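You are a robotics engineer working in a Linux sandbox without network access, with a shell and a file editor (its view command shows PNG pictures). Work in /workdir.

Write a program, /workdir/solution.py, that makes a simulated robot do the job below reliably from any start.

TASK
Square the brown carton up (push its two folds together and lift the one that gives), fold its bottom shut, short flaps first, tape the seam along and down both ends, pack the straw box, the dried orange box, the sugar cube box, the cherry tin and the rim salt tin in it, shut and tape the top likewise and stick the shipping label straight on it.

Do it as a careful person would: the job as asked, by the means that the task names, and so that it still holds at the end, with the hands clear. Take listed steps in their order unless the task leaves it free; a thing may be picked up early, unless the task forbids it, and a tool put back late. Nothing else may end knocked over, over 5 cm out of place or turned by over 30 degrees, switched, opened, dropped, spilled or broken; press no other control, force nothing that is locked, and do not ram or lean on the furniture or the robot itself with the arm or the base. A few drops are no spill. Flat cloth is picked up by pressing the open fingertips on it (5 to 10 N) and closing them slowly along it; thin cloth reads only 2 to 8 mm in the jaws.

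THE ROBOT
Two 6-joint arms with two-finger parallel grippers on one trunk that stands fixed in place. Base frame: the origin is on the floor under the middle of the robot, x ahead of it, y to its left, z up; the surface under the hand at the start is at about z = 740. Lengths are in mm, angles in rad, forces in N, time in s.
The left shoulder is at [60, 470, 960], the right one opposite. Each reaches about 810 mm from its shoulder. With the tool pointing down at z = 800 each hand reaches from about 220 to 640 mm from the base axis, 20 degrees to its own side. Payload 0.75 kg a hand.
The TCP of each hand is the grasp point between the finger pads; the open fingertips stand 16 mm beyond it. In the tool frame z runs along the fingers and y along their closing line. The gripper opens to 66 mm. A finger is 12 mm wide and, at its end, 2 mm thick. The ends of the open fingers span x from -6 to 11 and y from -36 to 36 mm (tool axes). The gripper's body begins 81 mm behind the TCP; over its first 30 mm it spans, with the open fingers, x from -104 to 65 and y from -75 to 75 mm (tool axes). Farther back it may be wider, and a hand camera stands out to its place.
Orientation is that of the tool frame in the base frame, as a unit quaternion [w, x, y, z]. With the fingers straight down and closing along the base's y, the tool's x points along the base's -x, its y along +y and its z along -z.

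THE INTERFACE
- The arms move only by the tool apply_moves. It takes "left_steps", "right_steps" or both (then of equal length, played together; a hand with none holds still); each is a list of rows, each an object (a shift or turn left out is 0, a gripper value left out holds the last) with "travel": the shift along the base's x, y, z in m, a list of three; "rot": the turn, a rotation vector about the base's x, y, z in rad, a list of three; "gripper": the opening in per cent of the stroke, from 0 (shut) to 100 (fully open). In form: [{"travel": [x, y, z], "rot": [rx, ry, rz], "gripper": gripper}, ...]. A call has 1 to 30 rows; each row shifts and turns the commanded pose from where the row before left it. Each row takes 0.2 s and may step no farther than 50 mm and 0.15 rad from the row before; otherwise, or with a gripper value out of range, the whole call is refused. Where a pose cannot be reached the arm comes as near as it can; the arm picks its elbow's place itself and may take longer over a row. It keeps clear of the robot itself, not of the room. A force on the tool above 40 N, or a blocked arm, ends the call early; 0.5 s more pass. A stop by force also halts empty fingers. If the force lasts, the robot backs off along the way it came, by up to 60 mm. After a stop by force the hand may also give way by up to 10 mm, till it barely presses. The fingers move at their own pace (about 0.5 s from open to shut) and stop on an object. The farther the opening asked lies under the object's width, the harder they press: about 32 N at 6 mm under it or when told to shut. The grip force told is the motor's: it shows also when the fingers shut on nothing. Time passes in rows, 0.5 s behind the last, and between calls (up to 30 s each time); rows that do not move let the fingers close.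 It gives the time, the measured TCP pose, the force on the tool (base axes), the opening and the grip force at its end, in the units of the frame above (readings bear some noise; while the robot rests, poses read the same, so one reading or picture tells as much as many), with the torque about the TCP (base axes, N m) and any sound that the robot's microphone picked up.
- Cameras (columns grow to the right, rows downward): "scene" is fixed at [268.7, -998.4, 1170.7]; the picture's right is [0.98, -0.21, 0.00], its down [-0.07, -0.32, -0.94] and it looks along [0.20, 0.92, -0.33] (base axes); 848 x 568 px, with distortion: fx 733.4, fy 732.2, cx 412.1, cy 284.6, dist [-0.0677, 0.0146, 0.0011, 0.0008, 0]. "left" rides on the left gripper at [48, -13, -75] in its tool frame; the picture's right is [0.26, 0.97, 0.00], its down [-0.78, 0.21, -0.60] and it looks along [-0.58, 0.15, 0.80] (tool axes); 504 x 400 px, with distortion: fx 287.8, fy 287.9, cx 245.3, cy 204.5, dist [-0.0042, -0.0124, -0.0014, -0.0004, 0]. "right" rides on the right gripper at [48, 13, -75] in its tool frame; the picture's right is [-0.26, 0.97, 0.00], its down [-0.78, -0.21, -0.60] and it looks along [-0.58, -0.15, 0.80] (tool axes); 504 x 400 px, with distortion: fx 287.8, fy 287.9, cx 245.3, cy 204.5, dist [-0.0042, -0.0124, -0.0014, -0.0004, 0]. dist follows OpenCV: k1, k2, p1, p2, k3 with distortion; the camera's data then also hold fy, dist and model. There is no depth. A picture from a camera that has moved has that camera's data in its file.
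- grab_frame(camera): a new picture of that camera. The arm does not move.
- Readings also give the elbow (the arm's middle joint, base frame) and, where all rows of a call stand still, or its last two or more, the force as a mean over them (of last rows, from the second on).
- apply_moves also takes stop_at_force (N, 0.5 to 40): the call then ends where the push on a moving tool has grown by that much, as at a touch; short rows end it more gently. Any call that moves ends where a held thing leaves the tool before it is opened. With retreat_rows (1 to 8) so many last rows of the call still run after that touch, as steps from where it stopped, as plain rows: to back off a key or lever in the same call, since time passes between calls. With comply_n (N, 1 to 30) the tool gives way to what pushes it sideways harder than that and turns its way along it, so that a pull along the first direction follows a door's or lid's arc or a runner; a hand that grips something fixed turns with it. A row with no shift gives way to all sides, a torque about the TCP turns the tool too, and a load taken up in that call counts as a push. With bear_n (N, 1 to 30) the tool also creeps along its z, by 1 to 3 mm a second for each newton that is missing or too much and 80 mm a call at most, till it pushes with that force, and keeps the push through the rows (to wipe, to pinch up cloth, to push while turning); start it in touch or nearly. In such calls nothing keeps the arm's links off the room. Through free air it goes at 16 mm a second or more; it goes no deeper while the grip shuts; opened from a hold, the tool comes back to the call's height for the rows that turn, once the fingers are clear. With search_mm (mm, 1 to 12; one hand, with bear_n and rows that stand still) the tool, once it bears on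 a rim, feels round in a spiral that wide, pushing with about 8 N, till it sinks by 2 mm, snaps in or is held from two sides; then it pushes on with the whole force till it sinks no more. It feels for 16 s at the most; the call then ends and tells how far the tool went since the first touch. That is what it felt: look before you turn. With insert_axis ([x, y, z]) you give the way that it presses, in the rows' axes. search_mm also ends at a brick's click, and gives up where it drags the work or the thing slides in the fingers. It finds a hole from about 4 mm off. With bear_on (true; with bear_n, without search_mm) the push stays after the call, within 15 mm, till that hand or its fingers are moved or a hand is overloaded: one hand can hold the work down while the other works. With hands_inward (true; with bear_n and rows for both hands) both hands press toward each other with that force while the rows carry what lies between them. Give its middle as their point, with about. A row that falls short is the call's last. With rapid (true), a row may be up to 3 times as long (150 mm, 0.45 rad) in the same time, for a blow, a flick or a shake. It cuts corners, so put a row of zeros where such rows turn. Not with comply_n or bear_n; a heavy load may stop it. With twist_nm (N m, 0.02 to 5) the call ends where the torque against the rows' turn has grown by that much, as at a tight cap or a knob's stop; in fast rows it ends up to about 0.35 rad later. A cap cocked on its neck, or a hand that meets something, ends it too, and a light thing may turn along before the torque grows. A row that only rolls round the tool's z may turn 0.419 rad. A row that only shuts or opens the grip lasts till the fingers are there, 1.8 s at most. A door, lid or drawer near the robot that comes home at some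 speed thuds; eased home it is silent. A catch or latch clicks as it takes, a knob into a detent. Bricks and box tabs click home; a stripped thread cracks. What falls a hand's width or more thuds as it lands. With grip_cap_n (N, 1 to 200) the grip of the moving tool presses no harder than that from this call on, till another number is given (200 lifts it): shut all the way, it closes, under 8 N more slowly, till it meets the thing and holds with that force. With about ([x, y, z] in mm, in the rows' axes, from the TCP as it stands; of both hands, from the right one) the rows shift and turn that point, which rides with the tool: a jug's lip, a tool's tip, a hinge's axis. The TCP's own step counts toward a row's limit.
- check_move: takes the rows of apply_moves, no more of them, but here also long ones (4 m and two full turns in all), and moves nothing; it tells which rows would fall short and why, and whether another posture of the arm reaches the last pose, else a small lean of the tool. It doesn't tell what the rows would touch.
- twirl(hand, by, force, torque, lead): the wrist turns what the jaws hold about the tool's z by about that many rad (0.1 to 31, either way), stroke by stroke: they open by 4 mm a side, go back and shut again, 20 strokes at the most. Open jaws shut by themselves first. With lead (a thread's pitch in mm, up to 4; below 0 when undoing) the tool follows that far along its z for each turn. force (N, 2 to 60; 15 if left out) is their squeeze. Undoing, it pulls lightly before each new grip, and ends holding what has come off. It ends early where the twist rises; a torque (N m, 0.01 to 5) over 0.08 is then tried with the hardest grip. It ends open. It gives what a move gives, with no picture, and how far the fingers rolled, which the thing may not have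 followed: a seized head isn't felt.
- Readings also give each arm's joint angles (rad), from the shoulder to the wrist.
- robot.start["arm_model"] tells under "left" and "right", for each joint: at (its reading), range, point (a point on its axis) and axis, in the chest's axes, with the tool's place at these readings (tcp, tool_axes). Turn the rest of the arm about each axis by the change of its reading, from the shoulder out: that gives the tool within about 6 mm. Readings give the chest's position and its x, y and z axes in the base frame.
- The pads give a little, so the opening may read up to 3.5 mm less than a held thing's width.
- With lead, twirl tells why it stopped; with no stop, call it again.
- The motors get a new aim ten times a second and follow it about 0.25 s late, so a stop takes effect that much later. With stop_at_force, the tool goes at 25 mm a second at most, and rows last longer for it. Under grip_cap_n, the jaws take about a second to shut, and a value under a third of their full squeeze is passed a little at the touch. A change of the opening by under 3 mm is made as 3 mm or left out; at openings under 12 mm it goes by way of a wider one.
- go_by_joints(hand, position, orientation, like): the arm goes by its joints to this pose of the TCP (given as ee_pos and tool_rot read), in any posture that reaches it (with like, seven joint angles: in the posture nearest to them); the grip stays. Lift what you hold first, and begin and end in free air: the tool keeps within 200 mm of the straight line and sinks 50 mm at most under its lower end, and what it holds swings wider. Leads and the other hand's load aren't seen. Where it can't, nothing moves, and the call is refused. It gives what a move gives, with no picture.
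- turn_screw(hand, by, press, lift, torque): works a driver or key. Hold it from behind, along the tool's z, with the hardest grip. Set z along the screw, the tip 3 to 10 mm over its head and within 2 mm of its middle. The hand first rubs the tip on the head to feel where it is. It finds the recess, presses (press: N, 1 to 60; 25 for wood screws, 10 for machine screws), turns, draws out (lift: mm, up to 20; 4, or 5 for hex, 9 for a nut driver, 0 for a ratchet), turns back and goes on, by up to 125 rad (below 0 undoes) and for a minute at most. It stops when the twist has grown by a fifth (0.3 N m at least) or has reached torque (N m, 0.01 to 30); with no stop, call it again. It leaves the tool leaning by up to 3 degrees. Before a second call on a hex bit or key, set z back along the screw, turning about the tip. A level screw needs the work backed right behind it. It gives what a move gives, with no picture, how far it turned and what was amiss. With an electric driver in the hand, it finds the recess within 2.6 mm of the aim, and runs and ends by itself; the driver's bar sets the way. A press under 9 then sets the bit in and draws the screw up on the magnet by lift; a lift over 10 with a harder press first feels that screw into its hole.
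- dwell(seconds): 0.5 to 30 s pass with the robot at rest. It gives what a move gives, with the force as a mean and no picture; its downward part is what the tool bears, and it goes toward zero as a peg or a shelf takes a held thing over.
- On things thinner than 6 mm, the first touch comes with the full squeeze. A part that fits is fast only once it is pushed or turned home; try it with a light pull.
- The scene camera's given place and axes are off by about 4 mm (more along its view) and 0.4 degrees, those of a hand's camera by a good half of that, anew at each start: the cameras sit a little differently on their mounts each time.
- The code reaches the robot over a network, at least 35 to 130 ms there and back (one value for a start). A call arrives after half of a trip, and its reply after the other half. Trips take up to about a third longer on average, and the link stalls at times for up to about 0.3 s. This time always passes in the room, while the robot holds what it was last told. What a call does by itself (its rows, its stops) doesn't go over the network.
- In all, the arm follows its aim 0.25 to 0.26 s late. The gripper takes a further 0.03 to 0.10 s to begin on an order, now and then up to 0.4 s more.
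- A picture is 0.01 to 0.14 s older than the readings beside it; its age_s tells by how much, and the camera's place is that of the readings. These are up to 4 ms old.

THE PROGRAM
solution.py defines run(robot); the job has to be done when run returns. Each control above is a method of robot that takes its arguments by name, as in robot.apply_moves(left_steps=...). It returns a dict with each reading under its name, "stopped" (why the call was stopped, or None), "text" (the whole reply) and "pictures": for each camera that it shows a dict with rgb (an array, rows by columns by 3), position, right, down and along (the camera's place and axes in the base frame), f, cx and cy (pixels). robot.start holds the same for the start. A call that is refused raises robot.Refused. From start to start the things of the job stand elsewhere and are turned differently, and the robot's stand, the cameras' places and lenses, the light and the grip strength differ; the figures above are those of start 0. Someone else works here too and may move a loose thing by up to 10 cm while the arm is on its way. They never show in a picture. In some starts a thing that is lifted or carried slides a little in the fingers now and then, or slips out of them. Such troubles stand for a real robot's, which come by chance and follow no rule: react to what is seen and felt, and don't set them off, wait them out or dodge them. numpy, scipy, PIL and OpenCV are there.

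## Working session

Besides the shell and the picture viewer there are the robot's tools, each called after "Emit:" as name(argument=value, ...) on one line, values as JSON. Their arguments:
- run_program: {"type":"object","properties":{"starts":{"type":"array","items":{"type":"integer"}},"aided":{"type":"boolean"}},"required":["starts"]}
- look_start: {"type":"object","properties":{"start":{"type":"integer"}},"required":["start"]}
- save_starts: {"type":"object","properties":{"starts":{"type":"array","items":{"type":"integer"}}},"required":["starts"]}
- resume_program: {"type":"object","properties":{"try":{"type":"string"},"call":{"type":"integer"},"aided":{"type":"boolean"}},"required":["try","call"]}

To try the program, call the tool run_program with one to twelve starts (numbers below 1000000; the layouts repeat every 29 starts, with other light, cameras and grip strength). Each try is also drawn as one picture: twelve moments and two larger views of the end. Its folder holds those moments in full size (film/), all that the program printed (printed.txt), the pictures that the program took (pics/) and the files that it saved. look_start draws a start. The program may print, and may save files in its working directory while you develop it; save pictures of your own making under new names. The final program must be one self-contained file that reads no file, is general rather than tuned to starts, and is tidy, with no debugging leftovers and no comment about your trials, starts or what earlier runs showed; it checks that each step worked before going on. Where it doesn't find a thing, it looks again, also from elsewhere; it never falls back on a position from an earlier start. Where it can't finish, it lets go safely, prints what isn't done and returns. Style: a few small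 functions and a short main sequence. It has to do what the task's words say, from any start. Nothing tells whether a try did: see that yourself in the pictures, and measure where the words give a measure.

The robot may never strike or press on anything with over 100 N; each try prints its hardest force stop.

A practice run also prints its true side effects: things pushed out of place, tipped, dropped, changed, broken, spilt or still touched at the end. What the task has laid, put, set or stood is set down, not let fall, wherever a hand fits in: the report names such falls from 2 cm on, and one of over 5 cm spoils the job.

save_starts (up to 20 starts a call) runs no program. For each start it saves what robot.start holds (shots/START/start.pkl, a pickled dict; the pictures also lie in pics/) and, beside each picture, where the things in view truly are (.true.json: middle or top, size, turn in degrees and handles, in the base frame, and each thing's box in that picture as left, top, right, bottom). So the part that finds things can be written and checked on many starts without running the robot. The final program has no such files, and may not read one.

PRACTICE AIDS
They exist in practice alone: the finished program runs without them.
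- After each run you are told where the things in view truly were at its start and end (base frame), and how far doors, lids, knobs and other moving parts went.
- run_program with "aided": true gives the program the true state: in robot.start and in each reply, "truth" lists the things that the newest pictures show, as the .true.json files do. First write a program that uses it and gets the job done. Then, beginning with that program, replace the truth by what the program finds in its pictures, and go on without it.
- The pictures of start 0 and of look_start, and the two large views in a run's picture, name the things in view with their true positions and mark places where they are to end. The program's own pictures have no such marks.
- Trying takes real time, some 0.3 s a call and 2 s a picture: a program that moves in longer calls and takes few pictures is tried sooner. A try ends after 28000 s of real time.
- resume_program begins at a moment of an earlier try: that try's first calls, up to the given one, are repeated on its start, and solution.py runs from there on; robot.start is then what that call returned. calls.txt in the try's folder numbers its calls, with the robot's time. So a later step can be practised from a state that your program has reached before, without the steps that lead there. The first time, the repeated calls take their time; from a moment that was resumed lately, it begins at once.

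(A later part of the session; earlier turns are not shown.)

```bash
cd /workdir; cat see.py
```

```text
from core import *
from operator import itemgetter, methodcaller


# ---------------------------------------------------------------- the things on the table

class Thing:
    """Something that lies on the table: how it looks, the room that it takes and where it was last seen."""

    def __init__(self, name, parts, colours, headings, span, bulk=None, least=0.3):
        self.name, self.colours, self.span, self.bulk, self.least = name, colours, span, bulk, least
        self.shapes = [(np.array(parts), headings)]
        self.parts, self.headings = self.shapes[0]
        self.pose, self.floor = None, 0

    @property
    def size(self):
        return np.ptp(self.parts, axis=(0, 1))

    def solids(self):
        return [(self.pose @ pose(centre), size) for centre, size in self.bulk or [(Z * self.size[2] / 2, self.size)]]

    @property
    def tumbled(self):
        return self.parts is not self.shapes[0][0]

    @property
    def round(self):
        return len(self.headings) == 1

    def rim(self, at):
        return apply(at, lattice(self.size * (-0.5, -0.5, 0.3), self.size * (0.5, 0.5, 0.3), 15))

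    def allowed(self, grid):
        """Where it may be: near its last place, or else within its span of y and short of the leaflet."""
        if self.pose is not None:
            return np.linalg.norm(grid - self.pose[:2, 3], axis=-1) < 140
        return (self.span[0] < grid[..., 1]) & (grid[..., 1] < self.span[1]) & (grid[..., 0] < self.span[2])

    def find(self, views, tumbled=False):
        """True if the pictures show it. Glare may hide its colour but for its edges, so its last place is tried too."""
        last = vec(0, 0, 0) if self.pose is None else vec(*self.pose[:2, 3], bearing(self.pose[:3, 0]))
        best = self.least, None, None
        self.dbg = 0, last, 0
        for i, (parts, headings) in enumerate(self.shapes if tumbled else self.shapes[:1]):
            score, guess = search(views, parts, self.colours, headings, self.allowed)
            for start in [guess] * int(score > self.least - 0.05) + [last] * (self.pose is not None):
                place, matched = fit(layers(views, self.colours), lambda x: apply(on_table(*x, self.floor), parts),
                                     start, vec(30, 30, 30), (12, 6, 3, 3), 4)
                if matched - 0.2 * (i > 0) > best[0]:
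                    best = matched - 0.2 * (i > 0), place, (parts, headings); self.dbg = score, place, matched
        _, place, shape = best
        if shape:
            self.parts, self.headings = shape
            turned = 0 if self.round else (place[2] - last[2] + 90) % 180 - 90
            self.pose = on_table(*place[:2], last[2] + turned, self.floor)
        return shape is not None


class Item(Thing):
    """A box or a tin. Its slot tells where it goes, along and across the carton, and how the hand has to lean there."""

    def __init__(self, name, size, tint, slot):
        (length, width, height), headings = size, range(-90, 90, 10)
        if length == width:
            shapes = [(drum(0 * Z, width, height), [0]), (drum(0 * Z, width, height)[:, [0, 2, 1]], headings)]
        else:
            shapes = [(block(0 * Z, sides), headings) for sides in (size, (length, height, width), (width, height, length))]
        super().__init__(name, [], methodcaller("tinted", *tint), None, (-160, 720, 800))
        self.shapes = [(np.array([corners + Z * corners[:, 2].max()]), headings) for corners, headings in shapes]
        (self.parts, self.headings), self.tint, self.slot = self.shapes[0], np.array(tint), slot


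def all_items():
    return [Item("straw box", (140, 36, 26), (-0.62, 0.2), (-40, -40, 15)),
            Item("dried orange box", (85, 52, 34), (1.14, 0.03), (-68, 40, 28)),
            Item("sugar cube box", (70, 46, 30), (-0.36, -0.4), (18, 40, 0)),
            Item("cherry tin", (52, 52, 40), (0.91, -0.54), (87, 48, -26)),
            Item("rim salt tin", (54, 54, 28), (0, 0.46), (66, -42, -14))]


def red(view):
    inside = ramp(-view.green, 0.08, 0.22) * ramp(view.bright, 22, 35)
    return inside, (1 - inside) * ramp(view.bright, 45, 60)


GUN_PARTS = np.array([np.tile(block((-88, -17, 0), (129, 19.5, 35.5)), (8, 1)), drum(vec(36.5, 9.5, 0), 108, 48)])


def tape_gun():
    bulk = [((-88, -17, 24), (130, 20, 48)), ((36, 9, 29), (100, 100, 58)), ((115, -35, 29), (80, 56, 58))]
    handle, hub = GUN_PARTS[0] + Z * 29, drum(vec(36.5, 9.5, 55), 74, 3)
    return Thing("tape gun", [handle, hub], red, range(-50, 51, 5), (-560, -150, 700), bulk, 0.55)


def paper(view):
    white = ramp(view.warm, 0.0, -0.1) * ramp(np.abs(view.green), 0.2, 0.1) * ramp(view.bright, 70, 110)
    return white, 1 - white


LABEL = vec(114, 76, 0.2)


def shipping_label(flat):
    """It lies on its feeder, well to the right of the flat carton and of the leaflet behind that."""
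    span, bulk = (flat[1, 3] - 640, flat[1, 3] - 280, 700), [((12, 0, 38), (138, 100, 76))]
    return Thing("shipping label", [block(Z * 75, LABEL)], paper, range(-60, 61, 5), span, bulk)


def aim_camera(arm, target, offsets):
    """Joint angles that show the target from the first of these offsets that the arm reaches."""
    for offset in offsets:
        for down in (X, turn(Z, -45 * arm.side) @ X, turn(Z, 45 * arm.side) @ X):
            tool = viewpoint(arm, target + offset, target, down)
            if ease(arm, [tool]) > 0.15:
                return arm.solve(tool)
    raise Failed(f"the {arm.name} camera cannot be aimed at {np.round(target)}")


def look_at(rig, arm, x, y):
    """A picture of this place on the table, from over the carton's height."""
    target = vec(x, y, TABLE)
    back = (arm.shoulder + X * 150 - target) * (1, 1, 0)
    rig.swing({arm: aim_camera(arm, target, [back * share + Z * 380 for share in np.arange(0.1, 1, 0.1)])}, {arm: STROKE})
    return rig.look(arm)


def seek(rig, thing, tumbled=False):
    """Look straight at the thing, from where it was last seen or else from where it shows on its side of the table."""
    arm, last = rig.left if thing.span[1] > 0 else rig.right, thing.pose
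    for spot in None, (450, 330), (580, 150), (600, 450), (350, 520), (330, 200), (560, -50), (350, -50):
        if spot:
            thing.pose, thing.floor, tumbled = None, 0, True
            thing.find([look_at(rig, arm, spot[0], spot[1] * arm.side)], True)
        views = []
        for by in [] if thing.pose is None else [(0, 0), (-45, 30), (-45, -30)]:
            views.append(look_at(rig, arm, *thing.pose[:2, 3] + by))
            expected = thing.pose
            if thing.find(views[-2:], tumbled) and gap(expected, thing.pose)[0] < 40:
                return
    thing.pose = last
    raise Failed(f"the {thing.name} was not found")


def gun_in_hand(rig):
    """The pose of the hand on the gun, from the red handle and the amber roll as its camera sees them."""
    view = rig.look(rig.right)
    red, amber = ramp(-view.green, 0.12, 0.3), ramp(view.warm + view.green, 0.55, 0.9)

    def grip(x):
        return pose(x[:3], turn(Z, x[3]) @ turn(Y, -x[4]) @ turn(X, 180))

    x, matched = fit([(view, (red, 1 - red), slice(1)), (view, (amber, 1 - amber), slice(1, 2))],
                     lambda x: apply(view.tool @ inverse(grip(x)), GUN_PARTS),
                     vec(-51, -17, -3, 0, 46), vec(8, 1, 4, 1, 10), (30, 15, 8, 4, 4))
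    rig.dbg = x, matched
    if matched < 0.2 or not 25 < x[4] < 62:
        raise Failed("the tape gun does not sit well in the hand")
    return grip(x)


def label_at(rig, expected, pivot, droop):
    """The label's pose, from the left camera, if it were not bent down at the pivot by about this angle."""
    def placed(x):
        return expected @ pose(pivot + (*x[:2], 0), turn(Z, x[2]))

    for offset in (-130, 110, 230), (-60, 190, 220):
        rig.swing({rig.left: aim_camera(rig.left, expected[:3, 3], [offset + vec(-0.6, 1, 0) * more for more in (0, 40, 80)])},
                  {rig.left: STROKE})
        x, matched = fit(layers([rig.look(rig.left)], paper),
                         lambda x: apply(placed(x) @ pose(axes=turn(Y, x[3])), [block(-pivot, LABEL)]),
                         vec(0, 0, 0, droop), vec(5, 5, 6, 1 + droop / 6), (30, 15, 7, 3, 3), 4)
        rig.dbg = x, matched; print('label', x, matched)
        if matched > 0.35:
            return placed(x) @ pose(-pivot)
    raise Failed("the shipping label is not where it should be")


OPEN, SHORT_SHUT, SHUT = (0, 0, 0, 0), (0, 78, 0, 78), (90, 90, 90, 90)
FLAP_STATES = [OPEN, (0, 0, 0, 78), (0, 78, 0, 0), SHORT_SHUT, (0, 80, 50, 80), (50, 80, 0, 80), (50, 80, 50, 80), SHUT]
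STRAYS = [(dx, dy, 0) for dx in (-60, 0, 60) for dy in (-60, 0, 60)] + [(0, 0, turned) for turned in (-60, -30, 30, 60)]


def locate(rig, guess, upper=OPEN, arms=None, squares=(90,)):
    """Look at the carton. Returns its pose, the angle at its folds and the state of the flaps at its z end."""
    lying, arms, views = guess[2, 1] > 0.5, arms or rig.arms, []
    lower = [90 * (guess[2, 3] < TABLE + 70 and not lying)] * 4

    def placed(x):
        height = TABLE + BOARD + WIDTH / 2 * sin(x[3]) if lying else guess[2, 3]
        return pose((*guess[:2, 3] + x[:2], height), turn(Z, x[2]) @ guess[:3, :3])

    def shape(x):
        return apply(placed(x), carton_parts(x[3], lower, x[4:]))

    def fitted(*start):
        return fit(layers(views, View.cardboard), shape, vec(*start), vec(30, 30, 10, 10, 4, 4, 4, 4), (30, 15, 7, 3, 3), 9)

    for back, aside, lookers in (60, 230, arms), (130, 120, arms[-1:]), (-20, 290, arms):
        offsets = [vec(-back - more, aside + more, 330) for more in (0, 50, 100)]
        rig.swing({arm: aim_camera(arm, guess[:3, 3], offsets * vec(1, arm.side, 1)) for arm in lookers},
                  {arm: STROKE for arm in lookers})
        views += [rig.look(arm) for arm in lookers]
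        if len(views) > 1:
            x, matched = fitted(0, 0, 0, squares[0], *upper)
            if matched < 0.62:
                x, matched = max((fitted(*stray, square, *upper) for square in squares for stray in STRAYS), key=itemgetter(1))
            flaps = max(FLAP_STATES, key=lambda state: overlap(views, View.cardboard, shape(np.r_[x[:4], state])))
            if flaps != upper and not lying:
                x, matched = fitted(*x[:4], *flaps)
            rig.dbg = x, matched
            if matched > 0.5:
                return placed(x), x[3], flaps
    raise Failed("the carton was not found where it should be")


def shows_inside(rig, carton, item):
    """True if the item's colour shows in the open carton. Paled by glare it counts too, unless it then looks like cardboard."""
    tints = [1.15 * item.tint] + [0.4 * item.tint - (0.12, 0)] * int(abs(item.tint[1]) > 0.1)
    floor = apply(carton, lattice((-115, -80, -20), (115, 80, -20), 3))
    for along in item.slot[0], -60, 60:
        target = apply(carton, (along, 0, 0))
        back = unit((rig.left.shoulder - target) * (1, 1, 0))
        rig.swing({rig.left: aim_camera(rig.left, target, [back * by + Z * 330 for by in range(40, 200, 30)])}, {rig.left: STROKE})
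        view = rig.look(rig.left)
        share = max((view.sample(view.tinted(*tint)[0], floor) > 0.9).mean() for tint in tints)
        print('  inside', item.name, round(share, 3))
        if share > 0.01:
            return True
    return False


# ---------------------------------------------------------------- reach and room

def stretch(arm, tool):
    return np.linalg.norm(apply(tool, -Z * HAND) - arm.shoulder)


def ease(arm, poses):
    """How far (rad, or dm of reach) the arm stays from its limits on the way through these poses."""
    margin, last = 1, None
    for tool in poses:
        found = [q for q in arm.solutions(tool, 0) if q[4] > 0]
        if not found or last is not None and np.abs(found[0] - last).max() > 2:
            return -1
        last = found[0]
        margin = min(margin, (605 - stretch(arm, tool)) / 100, last[4] - 0.1,
                     *(last - arm.offset - LOW), *(HIGH - last + arm.offset))
    return margin


def easiest(arm, ways, enough=0.3):
    """The first of these lists of poses that the arm follows with ease, or else the easiest."""
    return max(ways, key=lambda poses: min(enough, ease(arm, poses)))


def higher(arm, tool, height):
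    """So much higher, and nearer to the shoulder where the arm would not reach."""
    out = apply(tool, -Z * HAND) + Z * height - arm.shoulder
    excess = np.linalg.norm(out[:2]) - np.sqrt(max(592 ** 2 - out[2] ** 2, 0))
    return shifted(tool, Z * height - unit(out * (1, 1, 0)) * max(excess, 0))


def lattice(low, high, spacing=25):
    axes = [np.linspace(a, b, int(np.ceil((b - a) / spacing)) + 1) for a, b in zip(low, high)]
    return np.stack(np.meshgrid(*axes), -1).reshape(-1, 3)


PLATFORM = pose((32, 0, 683)), (348, 1600, 348)      # that the arms stand on, and the margin that the robot keeps
HAND_BODY = np.vstack([lattice((-22, -75, -105), (22, 75, -78), 30), lattice((45, -30, -97), (65, 30, -75), 30),
                       lattice((-104, -22, -135), (-60, 22, -97), 44), lattice((-30, -30, -225), (30, 30, -105), 60)])
FINGER = np.array([(x, y, z) for z, xs, thick in ((16, (-1.2, 8.6), 2), (5, (-4, 11), 7), (-6, (-7, 13), 12),
                                                  (-28, (-17, 20), 17), (-50, (-27, 27), 20)) for x in xs for y in (0, thick)])


def hand_at(tool, opening):
    finger = FINGER + Y * opening / 2
    return apply(tool, np.vstack([HAND_BODY, finger, finger * (1, -1, 1)]))


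def clearance(points, solids):
    """The least distance from the points to the boxes, each a pose and a size; below 0 inside one."""
    least = 1000
    for centre, size in solids:
        beyond = np.abs(apply(inverse(centre), points)) - np.divide(size, 2)
        least = min(least, (np.linalg.norm(np.maximum(beyond, 0), axis=-1) + np.minimum(beyond.max(-1), 0)).min())
    return least
```

```bash
cd /workdir; sed -n 1,400p core.py
```

```text
import cv2
import numpy as np
from scipy.ndimage import map_coordinates
from scipy.optimize import least_squares
from scipy.spatial.transform import Rotation

X, Y, Z = np.eye(3)
TABLE = 740.0


class Failed(Exception):
    """A step that could not be done."""


def persist(tries, step, recover):
    """Do a step; each time that it fails, recover and begin it again."""
    for attempt in range(tries - 1):
        try:
            return step(attempt)
        except Failed as trouble:
            print(f"Trying again, as {trouble}.")
            recover()
    return step(tries - 1)


# ---------------------------------------------------------------- geometry

def vec(*values):
    return np.array(values, float)


def unit(v):
    return np.asarray(v, float) / np.linalg.norm(v)


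def rot(vector):
    return cv2.Rodrigues(np.asarray(vector, float))[0]


def turn(axis, degrees):
    return rot(unit(axis) * np.radians(degrees))


def rotvec(matrix):
    return Rotation.from_matrix(matrix).as_rotvec()


def cos(degrees):
    return np.cos(np.radians(degrees))


def sin(degrees):
    return np.sin(np.radians(degrees))


def level(degrees):
    return vec(cos(degrees), sin(degrees), 0)


def bearing(v):
    return np.degrees(np.arctan2(v[1], v[0]))


def pose(position=(0, 0, 0), axes=np.eye(3)):
    m = np.eye(4)
    m[:3, :3], m[:3, 3] = axes, position
    return m


def inverse(m):
    return pose(-m[:3, :3].T @ m[:3, 3], m[:3, :3].T)


def apply(m, points):
    return np.asarray(points, float) @ m[:3, :3].T + m[:3, 3]


def shifted(m, by):
    return pose(m[:3, 3] + by, m[:3, :3])


def axes_from(z, x=None, y=None):
    """Axes with the given z and with x (or y) as near as may be to the one given."""
    z = unit(z)
    y = unit(np.cross(z, x)) if x is not None else unit(y - z * (z @ y))
    return np.column_stack([np.cross(y, z), y, z])


def between(a, b, t):
    return pose(a[:3, 3] + (b[:3, 3] - a[:3, 3]) * t, rot(rotvec(b[:3, :3] @ a[:3, :3].T) * t) @ a[:3, :3])


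def gap(a, b):
    """Distance (mm) and angle (rad) between two poses."""
    return np.linalg.norm(a[:3, 3] - b[:3, 3]), np.linalg.norm(rotvec(b[:3, :3] @ a[:3, :3].T))


# ---------------------------------------------------------------- the arms

UPPER_ARM, FOREARM, HAND, CRANK = 305.94, 300.0, 199.7, 0.1974
LOW = vec(-3.054, -1.815, 0.035, -3.054, -1.833, -3.054)
HIGH = vec(3.054, 1.222, 3.107, 3.054, 2.199, 3.054)
SOFTNESS = vec(0.33, 0.33, 0.25, 0.7, 0.4, 3.0)     # of the joints, in degrees per N m
STROKE = 66.0


class Arm:
    """Kinematics of one arm, the errors of its readings and what it was last told."""

    def __init__(self, name, side):
        self.name, self.side = name, side
        self.shoulder = vec(60, 470 * side, 960)
        self.camera = pose((48, -13 * side, -75), axes_from((-0.577, 0.154 * side, 0.802), x=(0.257 * side, 0.966, 0)))
        self.offset = np.zeros(6)       # true joint angles less the read ones
        self.mount = np.zeros(6)        # the camera's true place on the hand less the given one
        self.tip = np.zeros(3)          # the fingers' true place on the hand less the given one
        self.bias = np.zeros(6)         # learned part of how far the joints trail everywhere
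        self.trim = np.zeros(6)         # and in the present posture
        self.slack = np.zeros(6)        # which way each joint last moved, -1 to 1
        self.load = np.zeros(6)         # the force that the tool is to exert, and the moment about its TCP
        self.adrift = False             # whether its command is known only roughly
        self.read = self.q = self.aim = None

    def chain(self, q):
        """Tool pose, and a point on and the direction of each joint's axis."""
        base = rot(-self.side * q[0] * Z)
        elbow = self.shoulder + base @ rot(Y * (q[1] + CRANK)) @ Z * UPPER_ARM
        fore = base @ rot(Y * (q[1] + q[2]))
        wrist = elbow + fore[:, 2] * FOREARM
        rolled = fore @ rot(-self.side * q[3] * Z)
        tool = rolled @ rot(Y * q[4]) @ rot(-self.side * q[5] * Z)
        points = np.array([self.shoulder, self.shoulder, elbow, wrist, wrist, wrist])
        axes = np.array([-self.side * Z, base[:, 1], base[:, 1],
                         -self.side * fore[:, 2], rolled[:, 1], -self.side * tool[:, 2]])
        return pose(wrist + tool[:, 2] * HAND, tool), points, axes

    def nominal(self, q):
        return self.chain(q)[0]

    def forward(self, q):
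        return self.nominal(q) @ pose(self.tip)

    def solutions(self, tool, margin=0.08):
        """The elbow-up joint angles that give this tool pose, within the joints' ranges."""
        w = apply(tool, -self.tip - Z * HAND) - self.shoulder
        d = np.linalg.norm(w)
        if not 120 < d < UPPER_ARM + FOREARM - 3:
            return []
        heading, slope = np.arctan2(w[1], w[0]), np.arctan2(np.hypot(w[0], w[1]), w[2])
        upper = slope - np.arccos((UPPER_ARM ** 2 + d * d - FOREARM ** 2) / (2 * UPPER_ARM * d)) - CRANK
        fore = slope + np.arccos((FOREARM ** 2 + d * d - UPPER_ARM ** 2) / (2 * FOREARM * d))
        m = (rot(heading * Z) @ rot(fore * Y)).T @ tool[:3, :3]
        found = []
        for s in (1, -1):
            q = vec(-self.side * heading, upper, fore - upper, -self.side * np.arctan2(s * m[1, 2], s * m[0, 2]),
                    s * np.arccos(np.clip(m[2, 2], -1, 1)), -self.side * np.arctan2(s * m[2, 1], -s * m[2, 0]))
            if (q - self.offset > LOW + margin).all() and (q - self.offset < HIGH - margin).all():
                found.append(q)
        return found

    def solve(self, tool, near=None):
        """The joint angles nearest to the given ones, or else those with the wrist bent the usual way."""
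        found = self.solutions(tool)
        if not found:
            raise Failed(f"the {self.name} arm cannot reach {np.round(tool[:3, 3])}")
        return found[0] if near is None else min(found, key=lambda q: np.abs(q - near).sum())

    def weight_torques(self, q):
        """Torque (N m) of the arm's own weight about the shoulder and the elbow."""
        tool, (shoulder, _, elbow, wrist, _, _), axes = self.chain(q)
        ahead = np.cross(axes[1], Z) * 9.81e-3
        hand, fore = wrist + tool[:3, 2] * 75, (elbow + wrist) / 2
        return (ahead @ (0.56 * (elbow - shoulder) + 0.75 * (fore - shoulder) + hand - shoulder),
                ahead @ (0.75 * (fore - elbow) + hand - elbow))

    def true_joints(self, read):
        return read + self.offset + vec(0, np.radians(0.025) * (self.weight_torques(read)[0] - 6), 0, 0, 0, 0)

    def aim_for(self, q, slack):
        """The pose to command so that, after sag, friction and load, the joints truly stand at q."""
        shoulder, elbow = self.weight_torques(q)
        tool, points, axes = self.chain(q)
        wrist = axes @ np.cross(Z, tool[:3, 2])
        sag = vec(0, -0.18 * shoulder, -0.08 * elbow, -0.55 * wrist[3], -0.35 * wrist[4], 0)
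        friction = vec(0.2, 0.44 + 0.08 * abs(shoulder), 0.45, 0.17, 0.21, 0.24)
        strain = SOFTNESS * (np.c_[np.cross(axes, tool[:3, 3] - points), axes] @ self.load) / 1000
        lead = np.radians(sag + friction * slack + strain) + self.bias + self.trim
        return self.nominal(2 * q - self.true_joints(q) + lead)

    @property
    def goal(self):
        """Where the tool is meant to be."""
        return self.forward(self.q)

    @property
    def tool(self):
        """Where the tool truly is."""
        return self.forward(self.true_joints(self.read))


class Rig:
    """Both arms and the cameras, in true coordinates."""

    def __init__(self, robot):
        self.robot = robot
        self.left, self.right = self.arms = Arm("left", 1), Arm("right", -1)
        self.tones, self.heard = {}, ""
        self.take(robot.start)
        for arm in self.arms:
            self.jump(arm, parked(arm))

    def take(self, reply):
        if "left_ee_pos" in reply:
            self.reply = reply
            for arm in self.arms:
                arm.read = np.delete(reply[arm.name + "_joint angles"], 2).astype(float)
        return reply

    def call(self, control, **arguments):
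        reply = getattr(self.robot, control)(**arguments)
        self.heard += "".join(line for line in reply["text"].splitlines() if line.startswith("heard"))
        return self.take(reply)

    def drive(self, arms, control, **arguments):
        """A call that moves these arms, and has to run to its end. A stop resets the commands of both."""
        try:
            reply = self.call(control, **arguments)
            trouble = reply["stopped"] or "out of reach" in reply["text"] and "out of reach"
            arms = self.arms if reply["stopped"] else arms
        except self.robot.Refused as refusal:
            trouble = refusal
        if trouble:
            for arm in arms:
                self.resync(arm)
            raise Failed(f"a move was cut short ({trouble})")

    def jump(self, arm, q):
        """Go far by the robot's own planner, which also makes its command known."""
        arm.q, arm.slack, arm.trim = q, np.sign(q - arm.read), np.zeros(6)
        arm.aim, arm.adrift = arm.aim_for(q, arm.slack), False
        self.drive([arm], "go_by_joints", hand=arm.name, position=arm.aim[:3, 3].tolist(), like=np.insert(q, 2, 0).tolist(),
                   orientation=np.roll(Rotation.from_matrix(arm.aim[:3, :3]).as_quat(), 1).tolist())

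    def resync(self, arm):
        arm.q, arm.slack, arm.trim, arm.load = arm.true_joints(arm.read), np.zeros(6), np.zeros(6), np.zeros(6)
        arm.aim, arm.adrift = arm.aim_for(arm.q, arm.slack), True

    def width(self, arm):
        return self.reply[arm.name + "_grip_width"]

    def force(self, arm):
        return np.array(self.reply[arm.name + "_force"], float)

    def look(self, arm=None):
        """A new picture from a hand's camera, or from the scene's."""
        name = arm.name if arm else "scene"
        view = View(self.call("grab_frame", camera=name)["pictures"][name], arm)
        self.tones.setdefault(name, view.balance(self.tones.get(name)))
        return view

    def play(self, tracks, grips=None, loads=None, **options):
        """Run through lists of joint angles, one row each, easing into the loads."""
        count = max(len(track) for track in tracks.values())
        for first in range(0, count, 30):
            steps = {}
            for arm, track in tracks.items():
                rows = steps[arm.name + "_steps"] = []
                for i in range(first, min(first + 30, count)):
                    q = track[min(i, len(track) - 1)]
                    arm.slack = np.clip(arm.slack + (q - arm.q) / 0.004, -1, 1)
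                    arm.trim = arm.trim * np.exp(-np.abs(q - arm.q) / 0.1)
                    if loads and arm in loads:
                        arm.load = arm.load + (np.pad(loads[arm], (0, 6 - len(loads[arm]))) - arm.load) / (count - i)
                    aim = arm.aim_for(q, arm.slack)
                    distance, angle = gap(arm.aim, aim)
                    aim = between(arm.aim, aim, min(1, 49.5 / max(distance, 1), 0.149 / max(angle, 0.01)))
                    rows.append({"travel": ((aim[:3, 3] - arm.aim[:3, 3]) / 1000).tolist(),
                                 "rot": rotvec(aim[:3, :3] @ arm.aim[:3, :3].T).tolist()})
                    if grips and arm in grips:
                        rows[-1]["gripper"] = float(np.clip(100 * grips[arm] / STROKE, 0, 100))
                    arm.q, arm.aim = q, aim
            self.drive(tracks, "apply_moves", **steps, **options)

    def move(self, ways, speed=120, grips=None, **options):
        """Move the tools in straight lines through their lists of poses, in step with each other."""
        tracks = {arm: [arm.q] for arm in ways}
        for poses in zip(*ways.values()):
            starts = [arm.forward(tracks[arm][-1]) for arm in ways]
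            longest = max(max(d, 330 * a) for d, a in map(gap, starts, poses))
            count = max(1, int(np.ceil(longest / (0.2 * speed))))
            for arm, start, end in zip(ways, starts, poses):
                for i in range(count):
                    tracks[arm].append(arm.solve(between(start, end, (i + 1) / count), tracks[arm][-1]))
        self.play({arm: track[1:] for arm, track in tracks.items()}, grips, **options)

    def go(self, arm, *poses, grip=None, **options):
        self.move({arm: poses}, grips=None if grip is None else {arm: grip}, **options)

    def swing(self, targets, grips=None, speed=190):
        """Move to the given joint angles through joint space."""
        tracks = {}
        for arm, q in targets.items():
            if arm.adrift or q[4] * arm.q[4] < 0.03:
                self.jump(arm, q)
            fine = [arm.forward(arm.q + (q - arm.q) * t) for t in np.linspace(0, 1, 13)]
            longest = 12 * max(max(d, 330 * a) for d, a in map(gap, fine, fine[1:]))
            count = int(max(longest, 200 * np.abs(q - arm.q).max()) / (0.2 * speed)) + 1
            tracks[arm] = [arm.q + (q - arm.q) * (i + 1) / count for i in range(count)]
        self.play(tracks, grips)

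    def grip(self, arm, width, **options):
        try:
            self.play({arm: [arm.q]}, {arm: width}, **options)
        except Failed:
            if abs(self.width(arm) - width) > 5:
                raise

    def bear(self, loads, rows=4):
        """Where the tools stand, come to exert these forces."""
        self.play({arm: [arm.q] * rows for arm in loads}, loads=loads)

    def settle(self, *arms, within=1.2):
        """In free air, take out what the joints still trail."""
        for _ in range(3):
            late = [arm for arm in arms if gap(arm.tool, arm.goal)[0] > within]
            if not late:
                return
            for arm in late:
                error = arm.q - arm.true_joints(arm.read)
                off = np.abs(error) > 0.0015
                arm.bias = arm.bias + 0.1 * error
                arm.trim = arm.trim + off * np.where(error * arm.slack > 0, 0.8, 0.4) * error
                arm.slack = np.where(off, np.sign(error), arm.slack)
            self.play({arm: [arm.q] for arm in late})


# ---------------------------------------------------------------- pictures

CARD_WARMTH = 0.35      # log(red / blue) of the carton, above the table's


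class View:
    """A picture, with the true place of the camera that took it."""

    def __init__(self, picture, arm=None):
        self.rgb, self.arm = picture["rgb"], arm
        self.matrix = np.array([[picture["f"], 0, picture["cx"]], [0, picture["fy"], picture["cy"]], [0, 0, 1]])
        self.dist = np.array(picture["dist"], float)
        self.pose = pose(picture["position"], axes_from(picture["along"], x=picture["right"]))
        if arm:
            self.read = arm.read
            self.on_hand = inverse(arm.nominal(arm.read)) @ self.pose
            self.place()
        smooth = cv2.GaussianBlur(self.rgb.astype(np.float32), (0, 0), 0.7) + 4
        red, green, blue = np.log(smooth).transpose(2, 0, 1)
        self.warm, self.green, self.bright = red - blue, green - (red + blue) / 2, smooth.max(2)

    def place(self):
        """Work out a hand camera's true pose from what is known of its arm's errors."""
        arm = self.arm
        self.mounted = pose(self.on_hand[:3, 3] + arm.mount[:3], rot(arm.mount[3:]) @ self.on_hand[:3, :3])
        self.tool = arm.forward(arm.true_joints(self.read))
        self.pose = self.tool @ self.mounted

    def balance(self, tone=None):
        """Make the colours relative to the table's; without a guess at its tone, find it beside the carton's."""
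        grid = np.stack(np.meshgrid(np.arange(280, 660, 5.0), np.arange(-480, 520, 5.0), [TABLE]), -1).reshape(-1, 3)
        warm, green, bright = (self.sample(image, grid) for image in (self.warm, self.green, self.bright))
        lit = (bright > 60) & (np.abs(green) < 0.13)
        if tone is None:
            levels = np.arange(-0.2, 1.0, 0.01)
            table, card = ((np.abs(warm[lit, None] - levels - d) < 0.05).sum(0) for d in (0, CARD_WARMTH))
            tone = vec(levels[np.argmax(table * (card + 0.1 * lit.sum()))], 0.02)
        table = lit & (np.abs(warm - tone[0]) < 0.09)
        if table.sum() > 150:
            tone = vec(np.median(warm[table]), np.median(green[table]))
        self.warm, self.green = self.warm - tone[0], self.green - tone[1]
        return tone

    def cardboard(self):
        """How much each pixel looks like the carton, and how much like the table."""
        plain = ramp(np.abs(self.green - 0.01), 0.17, 0.1)
        warm = ramp(self.warm, 0.02, CARD_WARMTH - 0.02)
        return (warm * plain * ramp(self.warm, 0.72, 0.58) * ramp(self.bright, 28, 42),
                (1 - warm) * ramp(self.bright, 45, 60))

    def tinted(self, warm, green):
        """How much each pixel has this colour, and how much another one."""
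        share = (self.warm * warm + self.green * green) / (warm ** 2 + green ** 2)
        astray = np.abs(self.warm * green - self.green * warm) / (warm ** 2 + green ** 2)
        inside = ramp(share, 0.25, 0.65) * ramp(astray / np.maximum(share, 0.5), 0.5, 0.3) * ramp(self.bright, 18, 30)
        return inside, (1 - inside) * ramp(self.bright, 45, 60)

    def project(self, points, camera=None):
        camera = self.pose if camera is None else camera
        c = (np.asarray(points, float) - camera[:3, 3]) @ camera[:3, :3]
        depth = np.maximum(c[..., 2], 5)
        x, y = c[..., 0] / depth, c[..., 1] / depth
        k1, k2, p1, p2, k3 = self.dist
        r2 = np.minimum(x * x + y * y, 1.6)
```

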